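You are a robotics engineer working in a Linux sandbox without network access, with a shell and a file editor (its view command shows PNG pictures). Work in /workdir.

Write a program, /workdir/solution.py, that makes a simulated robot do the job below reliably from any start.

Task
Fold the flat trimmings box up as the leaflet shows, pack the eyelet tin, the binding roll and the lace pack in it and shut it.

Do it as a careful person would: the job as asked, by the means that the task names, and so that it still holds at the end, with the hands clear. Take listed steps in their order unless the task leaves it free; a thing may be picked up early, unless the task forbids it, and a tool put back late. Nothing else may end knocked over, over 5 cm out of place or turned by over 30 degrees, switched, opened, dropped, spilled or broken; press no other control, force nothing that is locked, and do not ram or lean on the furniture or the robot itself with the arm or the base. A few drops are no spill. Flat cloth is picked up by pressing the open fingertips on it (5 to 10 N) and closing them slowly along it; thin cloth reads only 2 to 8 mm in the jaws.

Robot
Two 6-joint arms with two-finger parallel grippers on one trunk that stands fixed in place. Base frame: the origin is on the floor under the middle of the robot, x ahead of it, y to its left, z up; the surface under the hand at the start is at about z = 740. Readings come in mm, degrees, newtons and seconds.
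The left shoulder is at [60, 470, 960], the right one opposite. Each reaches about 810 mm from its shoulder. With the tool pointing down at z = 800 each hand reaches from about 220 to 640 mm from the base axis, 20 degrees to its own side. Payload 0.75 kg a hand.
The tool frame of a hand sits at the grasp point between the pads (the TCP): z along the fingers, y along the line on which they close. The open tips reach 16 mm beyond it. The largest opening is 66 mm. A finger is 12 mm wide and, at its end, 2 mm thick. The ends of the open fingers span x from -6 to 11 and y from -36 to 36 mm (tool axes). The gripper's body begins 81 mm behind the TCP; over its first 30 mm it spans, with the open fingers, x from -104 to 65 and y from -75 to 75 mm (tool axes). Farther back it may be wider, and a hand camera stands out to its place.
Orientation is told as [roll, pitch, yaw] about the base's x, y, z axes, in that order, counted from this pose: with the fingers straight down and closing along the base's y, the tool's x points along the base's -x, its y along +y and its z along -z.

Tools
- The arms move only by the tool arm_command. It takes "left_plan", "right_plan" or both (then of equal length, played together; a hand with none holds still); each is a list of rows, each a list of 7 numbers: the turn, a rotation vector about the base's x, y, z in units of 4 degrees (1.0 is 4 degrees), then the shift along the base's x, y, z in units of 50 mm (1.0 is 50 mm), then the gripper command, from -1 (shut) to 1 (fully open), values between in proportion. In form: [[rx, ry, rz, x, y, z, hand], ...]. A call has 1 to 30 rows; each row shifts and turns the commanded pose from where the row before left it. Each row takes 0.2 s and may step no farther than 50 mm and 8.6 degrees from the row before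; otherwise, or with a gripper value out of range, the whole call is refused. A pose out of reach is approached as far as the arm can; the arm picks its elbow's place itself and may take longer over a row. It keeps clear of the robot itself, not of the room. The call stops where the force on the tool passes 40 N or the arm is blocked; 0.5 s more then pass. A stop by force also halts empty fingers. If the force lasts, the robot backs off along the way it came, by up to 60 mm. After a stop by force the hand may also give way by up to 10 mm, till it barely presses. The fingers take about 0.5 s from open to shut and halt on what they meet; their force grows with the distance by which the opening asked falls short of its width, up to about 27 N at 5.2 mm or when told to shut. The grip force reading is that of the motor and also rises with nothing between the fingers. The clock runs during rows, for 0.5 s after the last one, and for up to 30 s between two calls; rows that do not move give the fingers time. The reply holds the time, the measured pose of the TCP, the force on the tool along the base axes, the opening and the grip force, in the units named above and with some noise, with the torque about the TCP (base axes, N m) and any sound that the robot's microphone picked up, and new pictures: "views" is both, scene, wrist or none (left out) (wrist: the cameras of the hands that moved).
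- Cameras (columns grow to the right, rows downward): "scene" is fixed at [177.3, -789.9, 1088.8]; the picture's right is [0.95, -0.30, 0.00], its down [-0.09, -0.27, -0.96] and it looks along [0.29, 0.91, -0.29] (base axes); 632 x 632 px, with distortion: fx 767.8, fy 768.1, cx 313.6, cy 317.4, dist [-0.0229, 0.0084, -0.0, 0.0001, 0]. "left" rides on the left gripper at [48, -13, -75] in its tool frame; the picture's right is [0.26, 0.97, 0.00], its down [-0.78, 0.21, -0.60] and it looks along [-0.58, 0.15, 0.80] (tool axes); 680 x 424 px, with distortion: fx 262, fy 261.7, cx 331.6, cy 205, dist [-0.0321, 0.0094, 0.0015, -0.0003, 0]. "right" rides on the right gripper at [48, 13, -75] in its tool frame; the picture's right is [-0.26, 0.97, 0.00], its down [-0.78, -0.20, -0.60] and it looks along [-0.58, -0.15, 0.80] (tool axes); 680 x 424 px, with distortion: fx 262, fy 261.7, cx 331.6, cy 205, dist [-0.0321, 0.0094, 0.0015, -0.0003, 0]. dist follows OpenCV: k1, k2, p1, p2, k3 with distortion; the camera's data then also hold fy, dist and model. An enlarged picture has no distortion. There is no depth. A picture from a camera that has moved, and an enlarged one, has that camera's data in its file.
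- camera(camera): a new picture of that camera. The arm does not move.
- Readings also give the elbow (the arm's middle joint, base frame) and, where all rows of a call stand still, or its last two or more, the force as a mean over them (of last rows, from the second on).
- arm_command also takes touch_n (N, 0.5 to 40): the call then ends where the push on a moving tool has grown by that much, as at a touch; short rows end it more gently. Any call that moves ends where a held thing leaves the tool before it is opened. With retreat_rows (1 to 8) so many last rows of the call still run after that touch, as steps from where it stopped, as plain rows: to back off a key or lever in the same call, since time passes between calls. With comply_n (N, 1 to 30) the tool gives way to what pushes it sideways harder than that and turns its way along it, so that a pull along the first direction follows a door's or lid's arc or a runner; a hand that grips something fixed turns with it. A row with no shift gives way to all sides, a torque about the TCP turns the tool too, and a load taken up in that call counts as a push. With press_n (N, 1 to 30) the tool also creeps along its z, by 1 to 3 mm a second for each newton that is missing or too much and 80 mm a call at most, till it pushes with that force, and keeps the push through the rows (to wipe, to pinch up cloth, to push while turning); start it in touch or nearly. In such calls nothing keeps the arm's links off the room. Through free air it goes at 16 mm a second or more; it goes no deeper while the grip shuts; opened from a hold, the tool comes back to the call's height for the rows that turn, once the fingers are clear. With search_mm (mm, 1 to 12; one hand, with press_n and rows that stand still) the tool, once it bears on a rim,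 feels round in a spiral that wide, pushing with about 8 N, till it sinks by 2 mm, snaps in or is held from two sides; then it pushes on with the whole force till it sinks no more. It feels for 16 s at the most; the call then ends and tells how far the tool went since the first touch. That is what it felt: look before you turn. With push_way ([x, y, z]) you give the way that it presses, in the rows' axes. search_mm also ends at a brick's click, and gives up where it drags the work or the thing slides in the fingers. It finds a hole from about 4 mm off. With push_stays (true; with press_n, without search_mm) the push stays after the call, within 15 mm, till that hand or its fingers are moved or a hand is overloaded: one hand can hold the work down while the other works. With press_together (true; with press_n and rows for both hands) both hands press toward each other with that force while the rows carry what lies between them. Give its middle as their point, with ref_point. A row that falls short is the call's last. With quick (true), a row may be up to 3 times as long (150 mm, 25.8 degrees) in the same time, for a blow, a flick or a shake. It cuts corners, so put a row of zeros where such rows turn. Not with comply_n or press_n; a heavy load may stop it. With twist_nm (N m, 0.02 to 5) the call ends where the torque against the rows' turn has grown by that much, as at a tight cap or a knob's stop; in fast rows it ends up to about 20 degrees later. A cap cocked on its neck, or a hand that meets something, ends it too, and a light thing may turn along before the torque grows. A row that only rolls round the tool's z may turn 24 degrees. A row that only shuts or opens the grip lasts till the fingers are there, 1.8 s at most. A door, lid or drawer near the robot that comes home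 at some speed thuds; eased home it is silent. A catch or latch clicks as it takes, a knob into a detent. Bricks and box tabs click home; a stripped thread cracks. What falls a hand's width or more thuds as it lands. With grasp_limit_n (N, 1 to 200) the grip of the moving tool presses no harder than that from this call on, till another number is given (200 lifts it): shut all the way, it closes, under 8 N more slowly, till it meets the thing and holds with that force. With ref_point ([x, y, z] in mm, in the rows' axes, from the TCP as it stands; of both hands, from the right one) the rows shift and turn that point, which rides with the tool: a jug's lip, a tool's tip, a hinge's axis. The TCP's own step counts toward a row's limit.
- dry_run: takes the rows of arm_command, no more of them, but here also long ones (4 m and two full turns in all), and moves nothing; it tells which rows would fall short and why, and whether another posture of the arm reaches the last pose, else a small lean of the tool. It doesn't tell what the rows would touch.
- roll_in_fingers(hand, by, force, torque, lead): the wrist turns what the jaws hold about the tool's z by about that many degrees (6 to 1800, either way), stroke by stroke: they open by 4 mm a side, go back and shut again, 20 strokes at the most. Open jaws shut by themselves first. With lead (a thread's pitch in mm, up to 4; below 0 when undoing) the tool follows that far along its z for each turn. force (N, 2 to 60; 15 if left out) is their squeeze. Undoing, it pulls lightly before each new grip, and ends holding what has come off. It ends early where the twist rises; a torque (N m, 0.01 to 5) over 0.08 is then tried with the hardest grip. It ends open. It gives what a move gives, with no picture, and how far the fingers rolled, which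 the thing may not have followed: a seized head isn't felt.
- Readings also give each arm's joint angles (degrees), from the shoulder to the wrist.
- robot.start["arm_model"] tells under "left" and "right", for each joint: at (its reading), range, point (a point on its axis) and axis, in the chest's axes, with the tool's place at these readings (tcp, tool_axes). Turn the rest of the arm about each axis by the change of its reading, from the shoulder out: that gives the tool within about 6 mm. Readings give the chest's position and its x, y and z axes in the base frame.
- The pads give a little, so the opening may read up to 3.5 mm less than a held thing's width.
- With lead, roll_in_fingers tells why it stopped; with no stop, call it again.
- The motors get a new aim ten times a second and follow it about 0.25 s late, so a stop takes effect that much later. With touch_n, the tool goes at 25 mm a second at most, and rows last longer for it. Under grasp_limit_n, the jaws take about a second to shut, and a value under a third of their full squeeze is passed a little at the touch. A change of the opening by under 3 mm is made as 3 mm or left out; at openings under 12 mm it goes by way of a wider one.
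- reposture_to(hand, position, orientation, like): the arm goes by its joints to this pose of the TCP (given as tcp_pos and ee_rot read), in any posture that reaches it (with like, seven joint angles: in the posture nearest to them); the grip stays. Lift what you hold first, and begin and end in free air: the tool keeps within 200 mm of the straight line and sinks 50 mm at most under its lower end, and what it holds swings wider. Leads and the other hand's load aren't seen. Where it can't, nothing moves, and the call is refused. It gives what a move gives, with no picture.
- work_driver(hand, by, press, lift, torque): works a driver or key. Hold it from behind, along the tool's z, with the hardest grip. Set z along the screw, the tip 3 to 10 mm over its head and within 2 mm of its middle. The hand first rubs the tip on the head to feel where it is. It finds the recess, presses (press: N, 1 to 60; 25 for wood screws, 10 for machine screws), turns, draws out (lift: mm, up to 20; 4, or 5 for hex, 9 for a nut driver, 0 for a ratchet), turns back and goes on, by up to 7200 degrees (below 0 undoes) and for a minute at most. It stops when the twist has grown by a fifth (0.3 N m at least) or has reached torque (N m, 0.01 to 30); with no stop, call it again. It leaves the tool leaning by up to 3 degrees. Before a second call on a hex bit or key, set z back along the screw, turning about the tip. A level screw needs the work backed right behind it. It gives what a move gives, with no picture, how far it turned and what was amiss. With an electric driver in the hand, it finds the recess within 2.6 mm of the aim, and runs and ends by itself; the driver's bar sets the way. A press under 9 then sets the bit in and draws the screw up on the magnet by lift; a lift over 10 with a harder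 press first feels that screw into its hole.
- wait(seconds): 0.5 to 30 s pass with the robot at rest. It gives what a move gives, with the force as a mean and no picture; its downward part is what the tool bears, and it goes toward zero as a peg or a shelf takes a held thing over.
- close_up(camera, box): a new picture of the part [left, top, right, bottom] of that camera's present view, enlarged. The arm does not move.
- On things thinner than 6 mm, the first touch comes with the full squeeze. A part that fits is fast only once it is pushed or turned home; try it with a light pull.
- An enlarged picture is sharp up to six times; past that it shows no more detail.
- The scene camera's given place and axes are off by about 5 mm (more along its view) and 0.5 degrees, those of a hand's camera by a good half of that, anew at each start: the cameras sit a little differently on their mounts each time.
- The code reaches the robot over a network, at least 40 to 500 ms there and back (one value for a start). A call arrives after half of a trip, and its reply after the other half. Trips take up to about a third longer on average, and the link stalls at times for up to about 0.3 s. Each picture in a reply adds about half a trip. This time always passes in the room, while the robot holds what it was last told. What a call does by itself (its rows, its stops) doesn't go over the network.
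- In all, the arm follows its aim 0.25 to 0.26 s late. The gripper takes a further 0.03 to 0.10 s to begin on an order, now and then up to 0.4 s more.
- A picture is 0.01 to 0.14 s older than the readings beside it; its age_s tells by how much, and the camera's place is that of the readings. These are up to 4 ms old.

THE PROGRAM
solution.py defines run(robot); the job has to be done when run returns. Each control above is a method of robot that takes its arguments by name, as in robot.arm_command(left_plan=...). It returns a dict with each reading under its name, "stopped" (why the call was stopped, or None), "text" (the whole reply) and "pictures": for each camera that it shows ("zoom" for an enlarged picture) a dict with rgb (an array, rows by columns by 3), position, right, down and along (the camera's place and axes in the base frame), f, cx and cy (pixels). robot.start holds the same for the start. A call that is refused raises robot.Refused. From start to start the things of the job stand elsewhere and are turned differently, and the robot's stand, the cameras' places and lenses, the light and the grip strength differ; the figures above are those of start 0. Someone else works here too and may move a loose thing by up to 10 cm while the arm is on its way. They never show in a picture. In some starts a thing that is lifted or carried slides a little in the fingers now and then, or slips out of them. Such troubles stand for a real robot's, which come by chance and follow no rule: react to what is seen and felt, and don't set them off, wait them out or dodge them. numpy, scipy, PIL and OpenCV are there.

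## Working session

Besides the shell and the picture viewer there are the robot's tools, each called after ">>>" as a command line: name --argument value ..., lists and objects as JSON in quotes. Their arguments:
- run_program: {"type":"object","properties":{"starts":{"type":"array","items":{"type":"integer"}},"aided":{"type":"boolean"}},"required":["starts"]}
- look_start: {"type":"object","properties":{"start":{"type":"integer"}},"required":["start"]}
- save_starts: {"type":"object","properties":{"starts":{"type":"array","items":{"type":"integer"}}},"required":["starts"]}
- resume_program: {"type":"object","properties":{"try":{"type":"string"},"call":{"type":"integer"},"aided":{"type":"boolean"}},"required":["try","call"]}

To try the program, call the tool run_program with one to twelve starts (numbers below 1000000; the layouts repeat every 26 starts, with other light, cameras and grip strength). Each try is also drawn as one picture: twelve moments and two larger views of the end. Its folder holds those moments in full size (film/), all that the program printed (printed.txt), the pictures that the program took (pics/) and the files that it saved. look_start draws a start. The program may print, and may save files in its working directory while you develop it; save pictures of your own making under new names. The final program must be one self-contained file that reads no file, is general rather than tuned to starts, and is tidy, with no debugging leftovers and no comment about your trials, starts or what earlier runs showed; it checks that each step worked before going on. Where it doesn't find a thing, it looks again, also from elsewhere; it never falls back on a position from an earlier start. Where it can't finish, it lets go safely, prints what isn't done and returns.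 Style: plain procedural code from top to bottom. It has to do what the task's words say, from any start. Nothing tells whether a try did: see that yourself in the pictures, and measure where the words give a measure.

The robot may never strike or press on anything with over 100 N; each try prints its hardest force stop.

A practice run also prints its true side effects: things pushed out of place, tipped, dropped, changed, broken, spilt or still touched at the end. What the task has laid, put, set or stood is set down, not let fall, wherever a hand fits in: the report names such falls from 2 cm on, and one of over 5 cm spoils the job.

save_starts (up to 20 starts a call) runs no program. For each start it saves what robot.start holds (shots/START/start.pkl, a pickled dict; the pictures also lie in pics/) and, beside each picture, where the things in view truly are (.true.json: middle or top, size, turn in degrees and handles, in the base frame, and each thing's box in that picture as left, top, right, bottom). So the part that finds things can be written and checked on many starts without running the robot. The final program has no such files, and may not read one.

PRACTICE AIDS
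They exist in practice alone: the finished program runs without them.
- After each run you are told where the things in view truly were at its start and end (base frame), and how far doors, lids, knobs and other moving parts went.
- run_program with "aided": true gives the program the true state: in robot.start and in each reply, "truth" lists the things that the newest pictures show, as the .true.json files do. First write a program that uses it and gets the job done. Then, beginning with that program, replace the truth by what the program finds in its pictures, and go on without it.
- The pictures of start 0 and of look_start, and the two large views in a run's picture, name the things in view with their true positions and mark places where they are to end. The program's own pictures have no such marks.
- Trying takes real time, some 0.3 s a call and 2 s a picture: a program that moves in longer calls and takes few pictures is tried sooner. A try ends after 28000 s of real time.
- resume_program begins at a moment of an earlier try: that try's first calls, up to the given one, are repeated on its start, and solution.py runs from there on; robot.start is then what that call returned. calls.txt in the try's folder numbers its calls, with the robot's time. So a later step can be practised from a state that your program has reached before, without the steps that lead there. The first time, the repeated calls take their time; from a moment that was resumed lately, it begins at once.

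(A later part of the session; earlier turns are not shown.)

```bash
cd /workdir/dev; cat p1_core.py p2_box.py
```

```text
"""Folds the flat trimmings box, packs the tin, the roll and the lace pack in it and shuts it.

Lengths are in mm, angles in degrees, forces in N. The box frame has its origin on the table under the
middle of the floor panel, u across the box (away from the robot), v toward the lid and z up.
"""
import pickle, time, traceback  #dev
from types import SimpleNamespace

import cv2
import numpy as np
from numpy.linalg import norm
from scipy import ndimage
from scipy.spatial.transform import Rotation

S = SimpleNamespace()  # all that is known about the robot and the work


class Trouble(Exception):
    """A step can't go on as planned."""


# ---------------------------------------------------------------- geometry

UP = np.array([0.0, 0.0, 1.0])
ZERO = np.zeros(3)


def sin(a):
    return np.sin(np.radians(a))


def cos(a):
    return np.cos(np.radians(a))


def unit(v):
    return np.asarray(v, float) / norm(v)


def azimuth(d):
    return np.degrees(np.arctan2(d[1], d[0]))


def wrap(a):
    return (a + 180) % 360 - 180


def turn(x, y, z):
    """Rotation matrix of a rotation vector."""
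    return cv2.Rodrigues(np.radians([x, y, z]))[0]


def turn_between(A, B):
    """Rotation vector that takes orientation A to B."""
    return np.degrees(cv2.Rodrigues(B @ A.T)[0][:, 0])


def rx(a):
    return turn(a, 0, 0)


def ry(a):
    return turn(0, a, 0)


def rz(a):
    return turn(0, 0, a)


def swing(e, a):
    """The level direction e raised by the angle a."""
    return cos(a) * e + sin(a) * UP


def keyframe(table, k):
    """Row k of a table, interpolated between whole numbers."""
    return [np.interp(k, range(len(table)), column) for column in zip(*table)]


# ---------------------------------------------------------------- the arms

HANDS = ("left", "right")
SIDE = {"left": 1, "right": -1}
OTHER = {"left": "right", "right": "left"}
DOWNWARD = np.diag([-1.0, 1.0, -1.0])  # tool axes at orientation [0, 0, 0]
FLANGE = np.array([[0, 0, 1.0], [0, 1, 0], [-1, 0, 0]])
TIP = np.array([2.5, 0, 16])  # between the fingertips, in the tool frame
UPPER_ARM = np.array([59.55, 0, 300])
FOREARM, WRIST = 300.0, 199.7
LOWEST = np.array([-170, -100, 0, -175, 8, -174.0])
HIGHEST = np.array([170, 69, 175, 175, 125, 174.0])
SERVO = np.radians([55, 250, 250, 40, 90, 40.0])  # joint stiffness, N m a degree


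def shoulder(h):
    return np.array([60, 470 * SIDE[h], 960.0])


def forward(h, q):
    """TCP and tool axes at the joint angles q."""
    base = rz(q[0])
    fore = base @ ry(q[1] + q[2] - 90)
    R = fore @ rx(q[3]) @ ry(q[4]) @ rx(q[5]) @ FLANGE
    return shoulder(h) + base @ ry(q[1]) @ UPPER_ARM + FOREARM * fore[:, 0] + WRIST * R[:, 2], R


def inverse(h, tcp, R):
    """Joint angles of a TCP pose; out of reach, the shoulder joint comes out past its end."""
    w = tcp - WRIST * R[:, 2] - shoulder(h)
    upper, d = norm(UPPER_ARM), min(norm(w), 605)
    rise = np.degrees(np.arcsin(w[2] / norm(w)))
    at_shoulder = np.degrees(np.arccos((upper**2 + d**2 - FOREARM**2) / (2 * upper * d)))
    at_wrist = np.degrees(np.arccos((FOREARM**2 + d**2 - upper**2) / (2 * FOREARM * d)))
    q2 = azimuth(UPPER_ARM[::2]) - rise - at_shoulder
    M = (rz(azimuth(w)) @ ry(at_wrist - rise)).T @ R @ FLANGE.T
    return np.array([azimuth(w), q2 + (norm(w) - d) * 9, at_wrist - rise + 90 - q2, azimuth([-M[2, 0], M[1, 0]]),
                     np.degrees(np.arccos(np.clip(M[0, 0], -1, 1))), azimuth([M[0, 2], M[0, 1]])])


def read_joints(h):
    R = Rotation.from_euler("xyz", S.reply[h + "_ee_rot"], degrees=True).as_matrix() @ DOWNWARD
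    return inverse(h, np.array(S.reply[h + "_tcp_pos"]), R)


def opening(h):
    return S.reply[h + "_finger_gap"]


def tip_at(h, q):
    """True place of the fingertips and the tool axes when the joints read q."""
    tcp, R = forward(h, q + S.est[h + " joints"])
    return tcp + R @ TIP, R


def joints_for(h, p, R):
    """What the joints read when the fingertips truly are at p."""
    return inverse(h, p - R @ TIP, R) - S.est[h + " joints"]


def pose(h):
    return tip_at(h, read_joints(h))


def finger(h, e):
    """Inner edge of the fingertip on the side of e."""
    p, R = pose(h)
    return p + R[:, 1] * np.sign(R[:, 1] @ e) * opening(h) / 2


def between(c, R, e, gap):
    """Where the middle of the tips is when the fingertip on the side of e is at c."""
    return c - R[:, 1] * np.sign(R[:, 1] @ e) * gap / 2


def statics(h, q):
    """Lever arms of a force at the tip, and how far weight and friction leave each joint off its command."""
    base = rz(q[0])
    fore = base @ ry(q[1] + q[2] - 90)
    tcp, R = forward(h, q)
    top = shoulder(h)
    elbow = top + base @ ry(q[1]) @ UPPER_ARM
    wrist = elbow + FOREARM * fore[:, 0]
    axes = np.array([UP, base[:, 1], base[:, 1], fore[:, 0], (fore @ rx(q[3]))[:, 1], R[:, 2]])
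    points = np.array([top + base @ ry(q[1]) @ [20, 0, 210], elbow + 170 * fore[:, 0],
                       wrist + R @ [-10, 0, 80], tcp + R @ TIP])
    levers = np.cross(axes, points[:, None] - np.array([top, top, elbow, wrist, wrist, wrist])) / 1000
    weight = -9.81 * (levers[:3, :, 2] * [[0, 0.8, 0, 0, 0, 0], [0, 0.6, 0.6, 0, 0, 0], [1] * 6]).sum(0)
    sag = weight * [0, 0.125, 0.125, 0.6, 0.45, 1.0]
    return levers[3], sag, np.array([0.1, 0.15 + 0.083 * abs(weight[1]), 0.43, 0.17, 0.2, 0.15])


def softness(h):
    """How far the tip gives for each newton, as a matrix."""
    levers = statics(h, read_joints(h))[0]
    return 1000 * levers.T @ np.diag(np.radians(1 / SERVO)) @ levers


def grip(e, lean, t, along=0, flip=1):
    """Tool axes that close along e, the body leaning toward e by lean and toward t by along.

    The camera is on the side of t unless flip is -1."""
    z = -(cos(along) * swing(e, 90 - lean) + sin(along) * t)
    y = swing(e, -lean)
    y = y * np.sign(np.cross(y, z) @ t) * flip
    return np.array([np.cross(y, z), y, z]).T


def reaching(h, p, roll=0):
    """Tool axes that point down at p, leaning toward the shoulder as far as the reach asks for."""
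    d = p - shoulder(h)
    return rz(azimuth(d)) @ ry(-np.clip((norm(d[:2]) - 430) / 6.5, 0, 45)) @ rz(roll) @ DOWNWARD


def corner_rise(R):
    """How far the lowest corner of a shut fingertip lies under the middle of its end."""
    return 6 * abs(R[2, 0]) + 2 * abs(R[2, 1])


# ---------------------------------------------------------------- moving

def call(name, **arguments):
    S.calls += 1  #dev
    try:
        reply = getattr(S.robot, name)(**arguments)
    except S.robot.Refused as refusal:
        S.calls -= 1  #dev
        raise Trouble(f"{name} was refused: {refusal}")
    if "left_tcp_pos" in reply:
        S.reply = reply
    S.clicks += sum(line.count("click") for line in reply["text"].split("\n") if "heard" in line)
    took(reply)  #dev
    return reply


def command_joints(h, q):
    """Brings the hand to a commanded pose that is known exactly."""
    tcp, R = forward(h, q)
    tcp, angles = np.round(tcp), np.round(Rotation.from_matrix(R @ DOWNWARD).as_euler("xyz", degrees=True))
    S.command[h] = inverse(h, tcp, Rotation.from_euler("xyz", angles, degrees=True).as_matrix() @ DOWNWARD)
    call("reposture_to", hand=h, position=list(tcp), orientation=list(angles), like=list(np.insert(S.command[h], 2, 0)))
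    S.goal[h], S.bias[h] = [*pose(h), ZERO], np.zeros(6)
    S.lost.discard(h)


def go(paths, step=25, swivel=6, **options):
    """Moves hands together along paths of (tip, axes, opening, force); what is left out or None stays.

    The joints are soft, so each command lies beyond its aim by their sag, friction and load."""
    rows, q, lag = {h: [] for h in paths}, {}, {}
    for h in paths:
        q[h] = read_joints(h)
        levers, sag, play = statics(h, q[h])
        lag[h] = np.clip((S.command[h] - S.bias[h] + sag - q[h] - levers @ S.goal[h][2] / SERVO) / play, -1, 1)
    command, goal, gap = dict(S.command), dict(S.goal), dict(S.gap)
    for points in zip(*paths.values()):
        start = dict(goal)
        for h, point in zip(paths, points):
            given = (*point, None, None, None, None)
            p, R, gap[h], force = [old if new is None else new for old, new in zip((*goal[h][:2], gap[h], goal[h][2]), given)]
            goal[h] = [p, R, force]
        turns = {h: turn_between(start[h][1], goal[h][1]) for h in paths}
        count = max(1, *[int(np.ceil(max(norm(goal[h][0] - start[h][0]) / step, norm(turns[h]) / swivel,
                                         norm(goal[h][2] - start[h][2]) / 6))) for h in paths])
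        for k in range(1, count + 1):
            shift = {}
            for h in paths:
                (p0, R0, f0), (p1, _, f1), t = start[h], goal[h], k / count
                aim, force = joints_for(h, p0 + (p1 - p0) * t, turn(*turns[h] * t) @ R0), f0 + (f1 - f0) * t
                if force[2] < -3.5:
                    before = joints_for(h, p0 + (p1 - p0) * (k - 1) / count, turn(*turns[h] * (k - 1) / count) @ R0)
                    lag[h] = np.clip((aim - before) / 0.12, -1, 1)
                else:
                    lag[h] = np.clip(lag[h] + (aim - q[h]) / 0.12, -1, 1)
                levers, sag, play = statics(h, aim)
                new = aim - sag + play * lag[h] + levers @ force / SERVO + S.bias[h]
                if (new < LOWEST).any() or (new > HIGHEST).any() or abs(new - command[h]).max() > 90:
                    note("unreachable", new, command[h], [f.name for f in traceback.extract_stack()[-5:-1]])  #dev
                    raise Trouble(f"the {h} hand can't reach that")
                (a, Ra), (b, Rb) = forward(h, command[h]), forward(h, new)
                shift[h] = np.r_[turn_between(Ra, Rb) / 4, (b - a) / 50]
                q[h], command[h] = aim, new
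            parts = max(int(max(norm(d[:3]) / 2.1, norm(d[3:]) / 0.98)) + 1 for d in shift.values())
            for h in paths:
                rows[h] += [[*map(float, shift[h] / parts), float(np.clip(gap[h] / 33 - 1, -1, 1))]] * parts
    S.command, S.goal, S.gap = command, goal, gap
    for i in range(0, len(rows[h]), 30):
        reply = call("arm_command", views="none", **{h + "_plan": rows[h][i:i + 30] for h in paths}, **options)
        short = [f"{key}: {reply[key]}" for key in reply if "out of reach" in key]
        if reply["stopped"] or short:
            for h in HANDS if reply["stopped"] else paths:
                q = read_joints(h)
                S.command[h], S.goal[h], S.bias[h] = q - statics(h, q)[1], [*pose(h), ZERO], np.zeros(6)
                S.lost.add(h)
            note("STOP", reply["stopped"], short)  #dev
            if S.held or "held thing" not in (reply["stopped"] or ""):
                raise Trouble(reply["stopped"] or short[0])
            go({h: [(*goal[h][:2], None, goal[h][2])] for h in HANDS}, step, swivel, **options)  # card has only slid off a finger
            break
    save()  #dev


def move(h, *path, **options):
    go({h: path}, **options)


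def pushing(force):
    """A point of a path that changes only the force."""
    return None, None, None, force


def fingers(gap):
    """A point of a path that changes only the opening."""
    return None, None, gap


STAY = ()


def correct(h):
    """Takes most of the hand's present miss into its next commands."""
    S.bias[h] = S.bias[h] + 0.6 * (joints_for(h, *S.goal[h][:2]) - read_joints(h))


def settle(h, rounds=2):
    for _ in range(rounds):
        if norm(S.goal[h][0] - pose(h)[0]) < 1.2:
            break
        correct(h)
        move(h, STAY)


def glide(h, p):
    """Creeps to p through free air, correcting the miss on the way."""
    start = S.goal[h][0]
    count = int(norm(p - start) / 6) + 1
    for k in range(1, count + 1):
        correct(h)
        move(h, (start + (p - start) * k / count,), step=3)


def follow(h, path, most=6):
    """Leads the tip along a path of (tip, axes, opening, force), pushing harder where it lags in the given plane."""
    extra, plane = ZERO, np.array([way(0, 1), UP])
    for p, R, gap, force in path:
        move(h, (p, R, gap, force + extra), step=5, swivel=4)
        extra = extra + 0.7 * plane.T @ np.linalg.solve(plane @ softness(h) @ plane.T, plane @ (p - pose(h)[0]))
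        extra = extra * min(1, most / norm(extra))
        trace(h, extra)  #dev


def crank(h, place, angles, push=1.0, growth=0.02, most=9):
    """Swings a panel through the angles; place(angle) gives the tip, the tool axes and the way of pushing."""
    last = angles[0]
    for angle in angles:
        p, R, n = place(angle)
        push, last = push + growth * (angle - last), angle
        for _ in range(3):
            move(h, (p, R, None, push * n), step=5)
            lag = (p - pose(h)[0]) @ n
            push = np.clip(push + 0.7 * lag / (n @ softness(h) @ n), 0, most)
            trace(h, angle, push)  #dev
            if lag < 7:
                break
        else:
            if angle < angles[-1] - 30:
                raise Trouble("the panel doesn't give way")
            break
    return push


# ---------------------------------------------------------------- the box

TABLE = 740.0
CARD = 2.9
NEAR, FAR = -1, 1
WHICH = {NEAR: "near ", FAR: "far "}


def cut_blank():
    """Each panel's parent, the middle of its hinge, its outward direction and its outline on the flat blank."""
    def both(*half):
        return [*half, *[(-u, v) for u, v in reversed(half)]]

    panels = {
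        "floor": (None, (0, 0), (0, 1), both((91.5, -69), (91.5, 69))),
        "front wall": ("floor", (0, -69), (0, -1), both((91.7, -112.1), (91.7, -69))),
        "wall top": ("front wall", (0, -112.1), (0, -1), both((88.3, -118.8), (88.5, -112.1))),
        "inner wall": ("wall top", (0, -118.8), (0, -1), both((85.3, -160), (88, -118.8))),
        "back wall": ("floor", (0, 69), (0, 1), both((91.7, 69), (91.7, 112.1))),
        "lid": ("back wall", (0, 112.1), (0, 1), both((87, 112.1), (87, 240.2))),
        "flap": ("lid", (0, 240.2), (0, 1), both((81.8, 240.2), (70.2, 274.8))),
    }
    for s, which in WHICH.items():
        for name, parent, hinge, out, outline in (
            ("side", which + "side", (91.5, 0), (1, 0), [(91.5, -65.7), (134.7, -65.7), (134.7, 65.7), (91.5, 65.7)]),
            ("back ear", which + "side", (113, 65.7), (0, 1),
             [(95, 65.7), (132.6, 65.7), (132.6, 95.6), (122.6, 114.8), (95, 114.8)]),
            ("front ear", which + "side", (113, -65.7), (0, -1),
             [(94.8, -122), (122.5, -122), (132.5, -103.2), (132.5, -65.7), (94.8, -65.7)]),
            ("wing", "lid", (87, 180), (1, 0),
             [(87, 118), (95.3, 119.1), (106.1, 129.5), (115.9, 143.5), (122.2, 158.4), (122.2, 219.4), (87, 232.7)]),
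        ):
            mirrored = [(s * u, v) for u, v in outline][::s]
            panels[which + name] = ("floor" if name == "side" else parent, (s * hinge[0], hinge[1]), (s * out[0], out[1]), mirrored)
    return {name: SimpleNamespace(parent=parent, hinge=np.array([*hinge, CARD / 2]), out=np.array([*out, 0.0]),
                                  outline=np.array(outline, float),
                                  width=((np.array(outline) - hinge) @ out).max())
            for name, (parent, hinge, out, outline) in panels.items()}


PANELS = cut_blank()
FOLDS = [name for name in PANELS if name != "floor"]


def box_axes(box):
    """The box frame; it is mirrored when the lid lies to the right, so that both cases are worked alike."""
    return rz(box[2]) @ np.diag([S.mirror, 1, 1])


def way(u, v, z=0):
    return box_axes(S.est["box"]) @ [u, v, z]


def at(u, v, z=0):
    return np.array([*S.est["box"][:2], TABLE]) + way(u, v, z)


def in_box(p):
    return (p - at(0, 0)) @ box_axes(S.est["box"])


def angle(name):
    return S.est[name][0]


def frames(est):
    """For each panel the rotation and shift that take a point of the flat blank to its place in the room."""
    placed = {"floor": (box_axes(est["box"]), np.array([*est["box"][:2], TABLE]))}
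    for name in FOLDS:
        panel = PANELS[name]
        (R, t), fold = placed[panel.parent], turn(*est[name][0] * np.array([panel.out[1], -panel.out[0], 0]))
        placed[name] = R @ fold, t + R @ (panel.hinge - fold @ panel.hinge)
    return placed


def cover(step):
    """Points spread over the faces and rims of each panel."""
    points = {}
    for name, panel in PANELS.items():
        outline = panel.outline.astype(np.float32)
        low, high = outline.min(0), outline.max(0)
        grid = [(u, v) for u in np.arange(low[0] + step / 2, high[0], step) for v in np.arange(low[1] + step / 2, high[1], step)
                if cv2.pointPolygonTest(outline, (float(u), float(v)), False) > 0]
        for a, b in zip(outline, np.roll(outline, -1, 0)):
            grid += list(np.linspace(a, b, int(norm(b - a) / step) + 2)[:-1])
        points[name] = np.c_[grid, np.full(len(grid), CARD / 2)]
    return points


COVER = cover(18)


def box_points():
    return np.concatenate([COVER[name] @ R.T + t for name, (R, t) in frames(S.est).items()])


# ---------------------------------------------------------------- keeping clear

TRUNK = 183, 836  # x of its front and z of its top
FINGER_BALLS = np.array([(2.5, 2, 12, 5), (0, 7, -10, 11), (-4, 12, -35, 17), (-6, 15, -62, 20)])
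BODY_BALLS = np.array([(0, y, -95, 23) for y in (-56, -28, 0, 28, 56)] + [
    (-80, 0, -112, 31), (-40, 0, -128, 18), (0, 0, -135, 34), (0, 0, -170, 32), (0, 0, -200, 30)])


def balls(h, p, R, gap):
    """Spheres (x, y, z, radius) that hold the hand and forearm; the first eight are the fingers."""
    opened = FINGER_BALLS + [0, gap / 2, 0, 0]
    hand = np.r_[opened, opened * [1, -1, 1, 1], BODY_BALLS, [(50, -13 * SIDE[h], -80, 20)]]
    hand[:, :3] = (hand[:, :3] - TIP) @ R.T + p
    q = joints_for(h, p, R)
    elbow, wrist = shoulder(h) + rz(q[0]) @ ry(min(q[1], 90)) @ UPPER_ARM, hand[-2, :3]
    return np.r_[hand, [np.r_[wrist + (elbow - wrist) * t, 28] for t in (0.15, 0.3, 0.5, 0.7)]]


def apart(A, B):
    """Least distance between spheres A and the spheres or points B."""
    return (norm(A[:, None, :3] - B[:, :3], axis=2) - A[:, 3:] - (B[:, 3] if B.shape[1] > 3 else 0)).min()


NOBODY = np.zeros((1, 4))


def other_balls(h):
    return balls(OTHER[h], *S.goal[OTHER[h]][:2], S.gap[OTHER[h]])


def room(h, p, R, gap=0, other=None):
    """How comfortably a pose lies within the joints' ranges and clear of the other hand, the table and the trunk."""
    q, mine = joints_for(h, p, R), balls(h, p, R, gap)
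    if other is None and OTHER[h] not in S.idle:
        other = other_balls(h)
    x, _, z = (mine[8:, :3] - mine[8:, 3:]).T
    return min(65 - q[1], q[4] - 17, 120 - q[4], 166 - abs(q[5]), 166 - abs(q[3]), z.min() - TABLE - 20,
               np.maximum(x - TRUNK[0], z - TRUNK[1]).min(), 99 if other is None else (apart(mine, other) - 8) / 2)


def choose(options, score, enough=4):
    """The first of the options that scores enough, or else the best."""
    best = None
    for option in options:
        value = score(*option)
        if best is None or value > best[0]:
            best = value, option
        if value >= enough:
            break
    note("choose", best[1], round(best[0], 1)) if best[0] < enough else None  #dev
    return best[1]


def home(h):
    return np.array([380, 330 * SIDE[h], 950.0])


def travel(h, p, R, gap=None, height=830):
    """Goes up, over by the joints and down to p, clear of the other hand and the box."""
    def raised(p, R, z):
        p = np.r_[p[:2], max(p[2], z)]
        while joints_for(h, p, R)[1] > 66:
            p = p + 6 * unit(shoulder(h) - p + R[:, 2] * WRIST)
        return p

    S.idle.discard(h)
    if OTHER[h] in S.idle and min(apart(balls(h, x, R, 66), other_balls(h)) for x in (p, raised(p, R, height))) < 60:
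        travel(OTHER[h], home(OTHER[h]), reaching(OTHER[h], home(OTHER[h])), height=930)
        S.idle.add(OTHER[h])
    if h in S.lost:
        p0, R0 = pose(h)
        move(h, (raised(p0, R0, height), R0, None, ZERO), step=15)
        command_joints(h, joints_for(h, S.goal[h][0] + 10 * UP, R0))
    p0, R0, _ = S.goal[h]
    S.bias[h] = np.zeros(6)
    gap = S.gap[h] if gap is None else gap
    other, box, best = other_balls(h), box_points(), None
    at_home = joints_for(h, home(h), DOWNWARD)
    for back, lift in [(0, 0), (0.1, 0), (0, 40), (0.2, 0), (0.2, 50), (0.4, 0), (0, 90), (0.4, 90), (0.7, 0), (0.7, 110), (1, 110)]:
        ends = [joints_for(h, raised(x, X, height + lift), X) for x, X in ((p0, R0), (p, R))]
        stops = [ends[0], *[q + back * (at_home - q) * [1, 1, 1, 0, 0, 0] for q in ends], ends[1]]
        path = [tip_at(h, ends[0])]
        for a, b in zip(stops, stops[1:]):
            path += [tip_at(h, q) for q in np.linspace(a, b, int(np.ceil(abs(b - a).max() / 10)) + 1)[1:]]
        spheres = [balls(h, *x, max(gap, S.gap[h])) for x in path]
        free = [apart(x, other) for x in spheres]
        score = min(min(free) - min(25, free[0] - 2, free[-1] - 2), min(apart(x, box) for x in spheres) - 15,
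                    min(x[0][2] for x in path) - height + 15)
        if best is None or score > best[0]:
            best = score, path, min(free)
        if score >= 0:
            break
    score, path, free = best
    note("travel", h, round(score), round(free)) if score < 0 else None  #dev
    if min(free, apart(balls(h, p, R, gap), other)) < 0:
        raise Trouble("the hands would meet")
    move(h, (*path[0], None, ZERO), *[(*x, gap) for x in path[1:]], (p, R, gap), STAY, STAY, step=35, swivel=8)
```

```bash
cd /workdir/dev; cat p4_look.py p5_fold.py | head -c 29500
```

```text
# ---------------------------------------------------------------- the table and the things

PACK, TIN, ROLL = "lace pack", "eyelet tin", "binding roll"
THING_HEIGHT = 17
WIDTH = {PACK: 28, TIN: 51, ROLL: 50}
PACK_LENGTH = 90
COLOURED_AREA = {PACK: 2400, TIN: 1650, ROLL: 1900}


def find_table(views):
    """The x of the table's front edge and the y of its right and left ends."""
    x, y = np.arange(140, 640, 2.0), np.arange(-680, 680, 2.0)
    maps = np.array([table_map(view, np.where(view.light < 0.25, np.nan, view.light), x, y, outside=np.nan) for view in views])

    def sharpest(maps, places, low, high):
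        steps = np.ma.masked_invalid(maps[..., 4:] - maps[..., :-4])
        rise = abs(np.ma.median(np.ma.median(steps, axis=0), axis=0).filled(0))
        return places[2:-2][np.argmax(ndimage.uniform_filter1d(rise, 3) * (places[2:-2] > low) * (places[2:-2] < high))]

    front = sharpest(maps[:, abs(y) < 330], x, 170, 400)
    top = maps[:, :, x > front].transpose(0, 2, 1)
    return front, sharpest(top, y, -660, -260), sharpest(top, y, 260, 660)


def coloured(view, name):
    if name == PACK:
        return (view.warmth > 0.7) & (view.green > 0.26)
    if name == ROLL:
        return (view.warmth > 0.35) & (view.green < -0.16)
    return (view.warmth < -0.3) & (view.light > 0.3)


def sight(view, name, base=0, least=0.75):
    """Where a thing that stands at this height over the table shows in a view: x, y and the turn of its long axis."""
    cell = 1.5
    x, y = np.arange(S.front, 800, cell), np.arange(*S.ends, cell)
    layer, footprint = coloured(view, name).astype(np.float32), True
    for z in [THING_HEIGHT] if name == TIN else [0, THING_HEIGHT]:
        patch = cv2.morphologyEx((table_map(view, layer, x, y, TABLE + base + z) > 0.5).astype(np.uint8), cv2.MORPH_CLOSE, disc(7))
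        outlines = cv2.findContours(patch, cv2.RETR_EXTERNAL, cv2.CHAIN_APPROX_SIMPLE)[0]
        if not outlines:
            return None
        footprint = footprint & cv2.fillConvexPoly(0 * patch, cv2.convexHull(max(outlines, key=cv2.contourArea)), 1)
    points = np.argwhere(footprint)[:, ::-1] * cell + [x[0], y[0]]
    S.ratio = len(points) * cell**2 / COLOURED_AREA[name]  #dev
    if not least < len(points) * cell**2 / COLOURED_AREA[name] < 1.35:
        return None
    return np.r_[points.mean(0), azimuth(np.linalg.eigh(np.cov(points.T))[1][:, 1])]


def locate(views, name, **options):
    """The sighting of a thing that agrees best with the others, or None."""
    sightings = [found for view in views if (found := sight(view, name, **options)) is not None]
    return min(sightings, key=lambda a: sum(norm(a[:2] - b[:2]) for b in sightings), default=None)


# ---------------------------------------------------------------- looking

CAMERAS = (*HANDS, "scene")
SURVEYS = [(105, 35, 400, 0), (150, 20, 360, 70), (80, 25, 400, 30)]  # azimuth, zenith angle, distance, spin
CALIBRATION_VIEWS = [(40, 200, 180, 12, 400, 90), (0, 0, 170, 10, 340, 0), (0, 40, 180, 25, 300, -90), (0, 0, 90, 20, 300, 140),
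                     (-20, 60, -120, 30, 280, 90), (0, 0, 200, 35, 330, 90), (0, 0, 70, 45, 300, 60), (0, 0, 70, 45, 300, -60)]


def aimed(h, target, az, zenith, distance, spin):
    """Tip and tool axes with which the hand's camera, so far from the target, sees it just past the fingers."""
    e = rz(az * SIDE[h])[:, 0]
    R = grip(e, zenith, rz(-90 * SIDE[h]) @ -e) @ rz(spin * SIDE[h]) @ ry(14)
    return target + distance * swing(e, 90 - zenith) + R @ (TIP - [48, -13 * SIDE[h], -75]), R


def park(h, survey=0):
    """Takes the hand up to where its camera overlooks the box."""
    points = box_points()
    target = np.clip((points.min(0) + points.max(0)) / 2, [380, -60, TABLE], [480, 60, TABLE + 40])
    p, R = aimed(h, target + [0, 25 * SIDE[h], 0], *SURVEYS[survey])
    if h not in S.idle or norm(p - S.goal[h][0]) > 40 or norm(turn_between(R, S.goal[h][1])) > 5:
        travel(h, p, R, 66, height=930)
    S.idle.add(h)


def overview(survey=0):
    for h in HANDS:
        park(h, survey)
    return [full_view(camera) for camera in CAMERAS]


def find_blank():
    """Finds the blank, and from many views of it how far the joints and cameras are off their readings."""
    for survey in range(len(SURVEYS)):
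        views = overview(survey)
        S.est["box"] = search_blank(views)
        S.mirror = 1 if abs(S.est["box"][2]) < 90 else -1
        for h in HANDS:
            for x, y, *view in CALIBRATION_VIEWS:
                p, R = aimed(h, np.array([440 + x, (60 + y) * SIDE[h] + at(0, 57)[1] / 2, TABLE]), *view)
                if room(h, p, R, 66) > -3:
                    travel(h, p, R, 66, height=860)
                    views.append(full_view(h))
            park(h)
        corners = {h: find_tip_corners(h, views) for h in HANDS}
        S.est = refine(views, S.est, CALIBRATION, (50, 40, 30, 20, 12, 7, 4, 3, 3),
                       lambda est: np.ravel([own_picture(h, est, TIP_CORNERS) - corners[h] for h in HANDS]) / 0.7)
        for h in HANDS:
            S.goal[h] = [*pose(h), ZERO]
        report("blank", views)  #dev
        if agreement(views, S.est)[0] > 0.72:
            return views
    raise Trouble("the blank was not found")


def fit_views(views, folds, guesses=()):
    """Takes over the fit to these views if it is a good one."""
    def doubtful(est):
        return [name for name in FOLDS if name not in S.fixed and (found := agreement(views, est, [name]))[0] < 0.25 and found[1] > 25]

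    est = fit_box(views, S.est, folds, guesses)
    if doubts := doubtful(est):
        note("doubts", doubts)  #dev
        est = max(est, fit_box(views, est, doubts), key=lambda trial: agreement(views, trial)[0])
    if good := agreement(views, est)[0] > 0.55:
        S.est = est
    report("see" if good else "BAD", views, est)  #dev
    return good


def see(*folds, guesses=()):
    """Looks at the box, also from elsewhere if need be, and brings its estimate up to date; the named folds have moved."""
    for h in HANDS:
        park(h)
    S.views = [close_view(camera, box_points(), 40) for camera in CAMERAS]
    if fit_views(S.views, folds, guesses):
        return
    for survey in (1, 2, 0):
        S.views = overview(survey)
        if fit_views(S.views, folds, guesses):
            return
    raise Trouble("the box can't be made out")


def note_things(views):
    """Takes over the places of those things that the views show, and tells which they are."""
    seen = {name: found for name in WIDTH if (found := locate(views, name)) is not None}
    S.things.update(seen)
    return seen


def find_thing(name):
    """Looks for a thing from all sides of the box and then over both ends of the table."""
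    for survey in range(len(SURVEYS)):
        if name in note_things(overview(survey)):
            return
    for x, y in ((420, 300), (540, 240), (340, 380)):
        for h in HANDS:
            travel(h, *aimed(h, np.array([x, y * SIDE[h], TABLE]), 170, 20, 340, 0), 66, height=930)
            if name in note_things([full_view(h)]):
                return
    raise Trouble(f"the {name} was not found")
# ---------------------------------------------------------------- holding and shifting the box

def lid_hand():
    return HANDS[S.mirror < 0]


def front_hand():
    return HANDS[S.mirror > 0]


def holding_pose(h, p, roll=90):
    R = reaching(h, p, roll * SIDE[h])
    return p + corner_rise(R) * UP, R


def hold(h, u, v, roll=90, force=19):
    """Presses the shut fingertips on a spot of card that lies on the table."""
    p, R = holding_pose(h, at(u, v, CARD), roll)
    travel(h, p + 25 * UP, R, 0)
    move(h, (p,), pushing(-force * UP), step=6)


def lift_off(*hands):
    go({h: [(pose(h)[0], None, None, ZERO), (pose(h)[0] + 25 * UP,)] for h in hands}, step=8)


def pinch_wall(h, p, R, force=0):
    """Takes an upright wall between the fingers and pushes it down with that force."""
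    travel(h, p + 45 * UP, R, 30)
    settle(h)
    move(h, (p,), step=8)
    move(h, fingers(0), STAY, STAY, pushing(-force * UP), grasp_limit_n=200)
    if not 1 < opening(h) < 13:
        raise Trouble("the wall was missed")


def release_wall(h):
    move(h, (pose(h)[0], None, None, ZERO), fingers(26), STAY, (pose(h)[0] + 50 * UP,), step=12)


def hold_for(h, spots, options, poses):
    """Holds the box down with the other hand so that this one has room for its poses, and tells the option chosen."""
    def score(option, spot):
        holder = holding_pose(OTHER[h], at(*spot[:2], CARD), spot[2])
        other = balls(OTHER[h], *holder, 0)
        return min(room(OTHER[h], *holder, other=NOBODY), *[room(h, *x, other=other) for x in poses(*option)])

    option, spot = choose([(option, spot) for option in options for spot in spots], score)
    note("hold_for", option, spot)  #dev
    hold(OTHER[h], *spot)
    return option


def station(x, y):
    """A place of the box where it lies turned so that each hand reaches its own end well."""
    return np.array([x, y * S.mirror, 90 - 60 * S.mirror])


def stations():
    """The places for making the walls, for folding the lid's flaps and for packing."""
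    return [station(426, -30), station(max(489, S.front + 210), -82), station(420, -25)]


def shift_to(place):
    shift = place - S.est["box"]
    return np.r_[shift[:2], wrap(shift[2])]


def lies_at(place, slack=1):
    return (abs(shift_to(place)) < slack * np.array([8, 14, 4])).all()


def carried(p, shift):
    """Where a point of the box comes to when the box is shifted and turned."""
    return at(0, 0) + np.r_[shift[:2], 0] + rz(shift[2]) @ (p - at(0, 0))


def drag_blank(place):
    """Slides the flat blank to a place with a fingertip of each hand; they go a little farther, as the card lags behind."""
    shift, lid, front = shift_to(place), lid_hand(), front_hand()
    goal, shift = S.est["box"] + shift, shift + np.clip(0.3 * shift, [-12, -25, -10], [12, 25, 10])

    def score(lid_spot, front_spot):
        worst = 99
        for t in (0, 0.5, 1):
            a, b = holding_pose(lid, carried(at(*lid_spot, CARD), t * shift)), holding_pose(front, carried(at(*front_spot, CARD), t * shift))
            worst = min(worst, room(lid, *a, other=balls(front, *b, 0)), room(front, *b, other=balls(lid, *a, 0)),
                        (min(a[0][0], b[0][0]) - S.front - 15) / 3)
        return worst

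    spots = dict(zip((lid, front), choose([((u, v), (w, -100)) for u, v in ((60, 150), (60, 200), (20, 170), (100, 180), (113, 90))
                                           for w in (0, 40, -40, 70)], score)))
    for h in spots:
        hold(h, *spots[h], force=13)
    start = {h: pose(h)[0] for h in HANDS}
    count = int(max(norm(carried(start[h], shift) - start[h]) for h in HANDS) / 12) + 1
    push = {h: 3 * unit(carried(start[h], shift / 10) - start[h]) for h in HANDS}
    for k in range(1, count + 6):
        aim = {h: carried(start[h], shift * min(k / count, 1)) for h in HANDS}
        go({h: [(aim[h], holding_pose(h, aim[h])[1], 0, push[h] - 13 * UP)] for h in HANDS}, step=6)
        lag = {h: (aim[h] - pose(h)[0]) * [1, 1, 0] for h in HANDS}
        line = unit(aim["left"] - aim["right"])
        stretch = (lag["left"] - lag["right"]) @ line / 2 * line
        if k >= count and max(norm(lag[h] - SIDE[h] * stretch) for h in HANDS) < 3:
            break
        for h in HANDS:
            force = (push[h] + 0.6 * np.linalg.solve(softness(h), lag[h] - SIDE[h] * stretch)) * [1, 1, 0]
            push[h] = force * min(1, 8 / norm(force))
    lift_off(*HANDS)
    S.est["box"] = goal


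def slide_by_wall(place):
    """Slides the box to a place by its front wall or, till that is made, by its far side."""
    shift = shift_to(place)
    if "front wall" in S.fixed:
        h, p, e, t = front_hand(), at(0, -65.7, 25), way(0, -1), way(-1, 0)
    else:
        h, p, e, t = lid_hand(), at(91.5, 10, 20), way(1, 0), way(0, 1)
    R, = choose([(grip(e, 0, t, along, flip),) for along in (20, 25, 15, 30, 10) for flip in (1, -1)],
                lambda R: min(room(h, p, R, 30), room(h, carried(p, shift), rz(shift[2]) @ R, 30)), 6)
    pinch_wall(h, p, R)
    p, count = np.r_[pose(h)[0][:2], p[2]], int(max(norm(shift[:2]) / 15, abs(shift[2]) / 5)) + 1
    move(h, *[(carried(p, shift * t), rz(shift[2] * t) @ R) for t in np.linspace(0, 1, count + 1)], step=10, swivel=3)
    settle(h)
    S.est["box"] = S.est["box"] + shift
    release_wall(h)


# ---------------------------------------------------------------- folding

def hinge_of(name, aside=0):
    """A point on the hinge of a panel that lies flat, the panel's outward direction and that of its hinge."""
    panel = PANELS[name]
    along = abs(panel.out[[1, 0, 2]])
    return at(*(panel.hinge + aside * along)[:2]), way(*panel.out), way(*along)


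def lift_edge(h, hinge, e, t, along, flip, width, tilt):
    """Starts a crease: one fingertip stands behind it while the other takes the panel's edge and rolls it up."""
    inset = 8
    gap = min(width + inset + 7, 65)

    def about(c, lean, span, asked=None):
        R = grip(e, lean, t, along, flip)
        return between(c, R, -e, span), R, asked

    c = hinge - inset * e + (CARD + 6 * sin(along)) * UP
    high = c + (gap * sin(7) - CARD) * UP
    travel(h, *about(high + 22 * UP, 7, gap, gap))
    move(h, about(high + 5 * UP, 7, gap), step=5)
    settle(h)
    move(h, about(high, 7, gap), pushing(-10 * UP), STAY, STAY, step=3)
    table = finger(h, e)[2]
    move(h, about(c, 2.6, gap), about(c, -2, gap), pushing(-22 * UP), STAY, swivel=2.5)
    c = finger(h, -e)
    level = -2 + np.degrees((finger(h, e)[2] - table) / gap)
    move(h, about(c, level, gap), STAY, swivel=2.5)
    move(h, *[about(c + 0.6 * max(0, d - 7) * e, level + 0.04 * d, gap - min(d, 7 + 0.6 * (d - 7)), gap - d) for d in (3.5, 7, 10.5, 14)],
         STAY, STAY)
    move(h, fingers(0), STAY, STAY, grasp_limit_n=12)
    c, behind = finger(h, -e), np.clip(opening(h) - width, 0, 15)
    note("lift", h, along, flip, "table", table - TABLE - 6 * sin(along), "level", level, "edge", (finger(h, e) - hinge) @ e - width, "behind", opening(h) - width)  #dev
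    gaps = []  #dev
    for lean in np.linspace(0, -tilt, 7)[1:]:
        move(h, about(c, lean, behind * cos(lean) + np.sqrt(width**2 - (behind * sin(lean)) ** 2)), swivel=3)
        gaps.append(opening(h))  #dev
        if opening(h) < width - 10:
            break
    note("gaps", gaps)  #dev
    c, gap = finger(h, -e), opening(h) + 8
    move(h, about(c, lean, gap, gap), pushing(ZERO), about(c + 15 * UP, lean, gap), grasp_limit_n=200)


def start_crease(name, aside, hands):
    hinge, e, t = hinge_of(name, aside)
    width = PANELS[name].width
    options = [(h, s, along, flip) for along in (0, 10, 20, 25, 30) for h in hands for s in (1, -1) for flip in (1, -1)]
    h, s, along, flip = choose(options, lambda h, s, along, flip: min(
        room(h, hinge + 15 * e + z * UP, grip(e, lean, s * t, along, flip), width + 15) for lean, z in ((7, 28), (0, 3), (-36, 16))))
    lift_edge(h, hinge, e, s * t, along, flip, width, 36)
    S.est = folded(S.est, {name: 16})


def bend_over(name, aside, h, spots, top):
    """Gets a fingertip under a raised panel and bends it over to the angle top, from where it springs back."""
    hinge, e, t = hinge_of(name, aside)
    width, gap = PANELS[name].width, 30

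    def sweep(a, R):
        n, corner = swing(e, a + 90), 6 * abs(R[2, 0])
        radius = width - np.interp(a, [0, 30, 60], [6, 7, 11])
        return between(hinge + radius * swing(e, a) + CARD / 2 * (UP - n) + corner * abs(n[2]) * UP, R, e, gap), R, n

    def low(r, z, R):
        return between(hinge + (width + r) * e + (z + 6 * abs(R[2, 0])) * UP, R, e, gap)

    def poses(s, along, flip):
        R = grip(e, 24, s * t, along, flip)
        return [(low(25, 5, R), R, gap)] + [(*sweep(a, R)[:2], gap) for a in (10, 90, top)]

    s, along, flip = hold_for(h, spots, [(s, along, flip) for along in (0, 10, 20, 25, 30, 35) for s in (1, -1) for flip in (1, -1)], poses)
    R, first = grip(e, 24, s * t, along, flip), max(8, angle(name) - 22)
    if first > 12:
        travel(h, sweep(first, R)[0] - 40 * R[:, 2], R, gap)
        move(h, sweep(first, R)[:2], step=8)
    else:
        travel(h, low(25, 14, R), R, gap, height=810)
        move(h, (low(19, 5, R),), step=3)
        glide(h, low(7, 3, R))
        glide(h, low(-5, 3, R))
    push = crank(h, lambda a: sweep(a, R), [first, *[a for a in (18, 30, 45, 60, 75, 90, 105, 118, 130, 140, 150) if first < a < top - 6], top - 5])
    for force in np.arange(push, 19, 1.5):
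        p, _, n = sweep(top + 2, R)
        move(h, (p, R, None, force * n), STAY)
        d = finger(h, e) - hinge - (CARD / 2 + 6 * abs(R[2, 0] * n[2])) * UP
        reached = azimuth([d @ e, d[2]]) + np.degrees(CARD / 2 / norm([d @ e, d[2]]))
        if reached > top:
            break
    note("bent", name, push, force, reached)  #dev
    call("wait", seconds=3)
    rest = 0.62 * (top - 7)
    move(h, *[(*sweep(a, R)[:2], None, ZERO) for a in np.linspace(top - 15, rest - 16, 5)], (sweep(rest - 16, R)[0] + 40 * UP,), step=8)
    S.est = folded(S.est, {name: rest})
    park(h)
    lift_off(OTHER[h])


def fold_ear(s, end):
    """Swings an ear round behind its wall with the shut fingertips, while the other hand holds the box."""
    name, top = WHICH[s] + ("back ear" if end > 0 else "front ear"), 149
    h, out, inward = lid_hand() if end > 0 else front_hand(), way(0, end), way(-s, 0)
    first = min(angle(name), 60) - 16

    def sweep(a, R):
        n = cos(a) * inward - sin(a) * out
        overhang = max(0, 0.15 + 0.25 * abs(R[:, 1] @ n) - R[:, 2] @ n)
        standoff = CARD / 2 + 6 * abs(R[:, 0] @ n) + 2 * abs(R[:, 1] @ n) + 22 * overhang
        return at(91.5 * s, 65.7 * end, 15) + (38 if end > 0 else 44) * (cos(a) * out + sin(a) * inward) - standoff * n, R, n

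    def poses(along, lean, flip):
        R = grip(out, lean, -inward, along, flip)
        return [(sweep(first, R)[0] - 40 * R[:, 2], R)] + [sweep(a, R)[:2] for a in (first, 0, 45, 90, 120, top)]

    options = [(along, lean, flip) for along in (20, 14, -20, -25, -30, -35) for lean in (15, 5, 25, 35) for flip in (1, -1)]
    if end > 0:
        along, lean, flip = hold_for(h, [(-10, -45, 90), (20, -45, 90)], options, poses)
    else:
        def score(option, holder):
            pinch = at(91.5 * s, 36, 20), grip(way(s, 0), 0, way(0, 1), *holder)
            other = balls(OTHER[h], *pinch, 3)
            return min(room(OTHER[h], *pinch, 30, NOBODY), *[room(h, *x, other=other) for x in poses(*option)])

        holders = [(along, flip) for along in ((0, 10, 20) if s == NEAR else (15, 25)) for flip in (1, -1)]
        (along, lean, flip), holder = choose([(option, holder) for option in options for holder in holders], score, 2)
        note("ear", along, lean, flip, holder)  #dev
        pinch_wall(OTHER[h], at(91.5 * s, 36, 20), grip(way(s, 0), 0, way(0, 1), *holder), 6)
        S.est["box"] = S.est["box"] + np.r_[way(in_box(pose(OTHER[h])[0])[0] - 91.5 * s, 0)[:2], 0]
    R = grip(out, lean, -inward, along, flip)
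    travel(h, sweep(first, R)[0] - 40 * R[:, 2], R, 0)
    move(h, sweep(first, R)[:2], step=8)
    crank(h, lambda a: sweep(a, R), [*np.arange(first + 14, top - 5, 14), top, top], 0.3, 0.003, 4)
    call("wait", seconds=3)
    move(h, *[(*sweep(a, R)[:2], None, ZERO) for a in (120, 95, 70)], (sweep(70, R)[0] - 45 * R[:, 2],), step=8)
    S.est = folded(S.est, {name: 86})
    park(h)
    if end > 0:
        lift_off(OTHER[h])
    else:
        release_wall(OTHER[h])


def start_wall_top():
    hinge, e, t = hinge_of("wall top", 14)
    lift_edge(front_hand(), hinge, e, -t, 20, 1, PANELS["wall top"].width + PANELS["inner wall"].width, 40)
    S.est = folded(S.est, {"wall top": 13})


# Angles of front wall, wall top and inner wall; how far from the edge the upper finger bears; lean; opening; push down.
FRONT_ROLL = [(0, 45, 4, 15, 45, 0, 0), (15, 62, 6, 13, 42, 0, 0), (45, 65, 6, 12, 40, 10, 0), (65, 70, 8, 12, 38, 30, 0),
              (72, 98, 10, 12, 35, 48, 1), (88, 88, 10, 12, 35, 46, 1), (89, 92, 35, 11, 25, 44, 1), (89, 92, 52, 8, 10, 42, 1),
              (89, 92, 62, 3, 0, 42, 1)]
FRONT = ("front wall", "wall top", "inner wall")


def roll_front():
    """Rolls the front wall over the ears and pinches the inner wall home till its tabs click."""
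    h, e, t, along = front_hand(), way(0, -1), way(-1, 0), 25

    def rolled(front, top, inner, inset, lean, gap, push):
        total, R = front + top + inner, grip(e, lean, t, along)
        n = -swing(e, total + 90)
        edge = at(0, -69, CARD / 2) + 43.1 * swing(e, front) + 6.7 * swing(e, front + top) + 41.2 * swing(e, total)
        c = (edge - inset * swing(e, max(total, 112 - lean)) + 1.8 * n + 2 * np.clip((200 - total) / 60, 0, 1) * e
             + 6 * sin(along) * max(n[2], 0) * UP)
        return between(c, R, -e, gap), R, gap, -push * UP

    now = [max(angle(name), 0) for name in FRONT]
    if sum(now) > 135:
        rows, approach = FRONT_ROLL[4:], [36 * e + 22 * UP, 30 * e + 8 * UP, 15 * e + 7 * UP]
    else:
        later = [row for row in FRONT_ROLL if sum(row[:3]) > sum(now) + 15]
        rows, approach = [(*now, 7, *later[0][4:6], 0), *later], [14 * e + 15 * UP, 9 * e]
    hold(OTHER[h], 0, 35, force=16)
    p, R, gap, _ = rolled(*rows[0])
    travel(h, p + approach[0], R, gap, height=810)
    move(h, *[(p + offset,) for offset in approach[1:]], step=6)
    follow(h, [rolled(*keyframe(rows, k)) for k in np.arange(0, len(rows) - 0.4, 0.5)])
    move(h, (at(0, -65.7, 9), grip(e, 0, t, along), 42, ZERO))
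    for _ in range(4):
        move(h, fingers(0), *[STAY] * 7)
        trace(h, "pinch", S.clicks)  #dev
        if opening(h) < 10:
            seat_tabs(h)
            break
    move(h, fingers(max(30, opening(h) + 8)), STAY, (pose(h)[0] + 60 * UP,), step=10, grasp_limit_n=200)
    S.est = folded(S.est, dict(zip(FRONT, (89, 88, 92))))
    park(h)
    lift_off(OTHER[h])


def seat_tabs(h):
    """Strokes the inner wall down with a light pinch till its tabs click into the floor, and once more."""
    for stroke in range(4):
        p, locked = np.r_[pose(h)[0][:2], TABLE + 22], S.clicks
        move(h, fingers(13), (p,), step=5)
        move(h, fingers(0), STAY, STAY, grasp_limit_n=9)
        move(h, (p - 12 * UP, None, None, -19 * UP), STAY, STAY, pushing(ZERO), step=4)
        trace(h, "dragged", S.clicks)  #dev
        if locked and stroke:
            break


def lid_point(back, lid, r, out=0):
    """A point so far along the lid and so far out from it, at these angles of back wall and lid."""
    e = way(0, 1)
    return at(0, 69, CARD / 2) + 43.1 * swing(e, back) + r * swing(e, back + lid) + out * swing(e, back + lid - 90)


def sideways_options(alongs):
    return [(s, along, flip) for along in alongs for s in (1, -1) for flip in (1, -1)]


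def raise_back():
    """Lifts the lid by its flap to start the back wall's crease, then pushes it upright from behind."""
    h, e = lid_hand(), way(0, 1)

    def by_flap(back, s, along, flip):
        lean = 12 - back / 2
        return lid_point(back, min(back, 8), 128.1) + 14 * swing(e, 90 - lean), grip(e, lean, way(s, 0), along, flip)

    def from_behind(back, s, along, flip):
        lid = min(angle("lid") + (back - angle("back wall")) / 2, 10)
        inset = np.interp(back, [20, 60, 90], [26, 18, 10])
        return lid_point(back, lid, 128.1, 1.5) - inset * swing(e, max(67, back + lid)), grip(e, 45, way(s, 0), along, flip)

    hold(OTHER[h], 0, -30, force=18)
    if angle("back wall") < 14:
        option = choose(sideways_options((0, 10, 20)), lambda *x: min(room(h, *by_flap(back, *x), 34) for back in (0, 20, 40, 58)), 6)
        p, R = by_flap(0, *option)
        travel(h, p - 45 * R[:, 2], R, 34)
        move(h, (p,), step=8)
        move(h, fingers(0), STAY, STAY)
        if opening(h) < 1:
            raise Trouble("the flap was missed")
        move(h, *[(*by_flap(back, *option), None, 1.5 * swing(e, back)) for back in (5, 10, 20, 30, 40, 50, 58)], step=12)
        move(h, *[(*by_flap(back, *option), None, ZERO) for back in (40, 27)], step=12)
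        p, R = by_flap(27, *option)
        move(h, fingers(40), STAY, (p - 45 * R[:, 2],), step=12)
        S.est = folded(S.est, {"back wall": 20})
    else:
        first = angle("back wall")
        option = choose(sideways_options((0, 10, 20, 25)), lambda *x: min(room(h, *from_behind(back, *x)) for back in (first, 65, 90)), 6)
        p, R = from_behind(first, *option)
        travel(h, p + 35 * e, R, 0)
        move(h, (p,), *[from_behind(back, *option) for back in np.linspace(first, 92, 6)[1:]], STAY, STAY, step=8)
        move(h, *[from_behind(back, *option) for back in (80, 65, 50)], (from_behind(50, *option)[0] + 35 * e,), step=12)
        S.est = folded(S.est, {"back wall": 42})
    park(h)
    lift_off(OTHER[h])


# Angles of back wall and lid; how far along the lid the upper finger bears; lean.
LID_SWING = [(70, 6, 100, 45), (85, 10, 70, 45), (90, 18, 50, 45), (90, 35, 50, 42), (90, 52, 56, 34), (90, 66, 58, 30)]


def shut_lid():
    """Brings the lid over with one hand, then tucks the flap in and presses the lid down with the other."""
    h, front, e = lid_hand(), front_hand(), way(0, 1)

    def round_corner(back, lid, r, lean, s, along, flip):
        R, total = grip(e, lean, way(s, 0), along, flip), back + lid
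        c = (lid_point(back, lid, 128.1, 1.5) - (128.1 - r) * swing(e, max(67, total)) + 6 * sin(along) * max(-cos(total), 0) * UP
             + 2 * np.clip((135 - total) / 45, 0, 1) * swing(e, total - 90))
        return between(c, R, -e, 65), R, 65

    now = angle("back wall"), angle("lid")
    rows = [(*now, 105, 45)] + [(back, max(lid, now[1]), *rest) for back, lid, *rest in LID_SWING if back > now[0] + 3 or lid > now[1] + 8]
    R, = choose([(grip(way(-1, 0), lean, -e, along, flip),) for along in (50, 45) for lean in (0, 10, 20) for flip in (1, -1)],
                lambda R: room(front, at(0, -60, 50), R))
    p = at(0, -60, 46 + corner_rise(R))
    travel(front, p + 15 * UP, R, 0)
    settle(front)
    move(front, (p,), pushing(-15 * UP), step=5)
    option = choose([(1, 20, -1)] + sideways_options((0, 10, 20, 25)), lambda *x: min(room(h, *round_corner(*row, *x)) for row in rows), 6)
    p, R, gap = round_corner(*rows[0], *option)
    travel(h, p + 35 * swing(e, sum(now) - 90), R, gap, height=880)
    move(h, (p,), step=8)
    for k in range(1, len(rows)):
        move(h, *[round_corner(*keyframe(rows, x), *option) for x in (k - 0.5, k)], step=8)
        settle(h, 1)
    move(h, pushing(-2 * UP))
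    move(front, (pose(front)[0], None, None, ZERO), (pose(front)[0] + way(0, -50, 30),), step=8)
    S.est = folded(S.est, {"back wall": 90, "lid": 62})
    travel(front, *aimed(front, at(0, -20, 60), 170, 45, 280, 0), 66, height=860)
    if not fit_views([close_view(camera, box_points(), 25) for camera in (front, "scene")], ("lid", "flap")) or angle("lid") < 45:
        raise Trouble("the lid has not come over")
    tuck_flap(front)
    move(h, (S.goal[h][0] + way(0, 40, 40), None, None, ZERO), step=8)
    leave_lid(front)


def leave_lid(h):
    call("wait", seconds=3)
    move(h, pushing(ZERO), (pose(h)[0] + 50 * UP,), step=4)
    S.est = folded(S.est, {"back wall": 87, "lid": 93, "flap": 87})


def press_lid():
    """Presses a lid whose flap is tucked in down flush with the walls."""
    h = front_hand()
    p, R = holding_pose(h, at(0, -38, 45))
    travel(h, p + 45 * UP, R, 0)
    move(h, (p, None, None, -3 * UP), step=4)
    settle(h)
    leave_lid(h)


def tuck_flap(h):
    """Cups the lid's front edge: the lower finger swings the flap in, the upper one takes the lid down and stays on it."""
    e, t, back, first = way(0, 1), way(-1, 0), angle("back wall"), angle("lid")
    along, gap = 20, 27
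    R = grip(-e, 45, t, along)

    def cupped(lid, flap, r):
        total = back + lid + flap
        return between(lid_point(back, lid, 128.1) + r * swing(e, total) + 2.5 * swing(e, total - 90), R, -e, gap), R, swing(e, total + 90)

    p, _, n = cupped(first, angle("flap"), 24)
    travel(h, p - 25 * n, R, gap + 12, height=850)
    move(h, (p - 6 * n,), step=6)
    settle(h)
    push = crank(h, lambda flap: cupped(first, flap, np.interp(flap, [60, 105], [24, 21])), [*np.arange(angle("flap") + 8, 104, 12), 108], 0.5, 0.03, 6)
    for lid in np.linspace(first, 167 - back, 4)[1:]:
        p, _, n = cupped(lid, 108, 21)
        move(h, (p, R, gap, push * n - 1.5 * UP), step=4)
        trace(h, "down", lid)  #dev
    c = finger(h, e)
    for lean, gap in ((30, 29), (15, 37), (-3, 44)):
        R = grip(-e, lean, t, along)
        move(h, (between(c, R, e, gap), R, gap, -2 * UP), swivel=4)
        trace(h, "off flap", lean)  #dev
    move(h, (between(np.r_[c[:2], TABLE + 47.5], R, e, gap),), STAY, step=3)
    settle(h)
    trace(h, "pressed")  #dev
```

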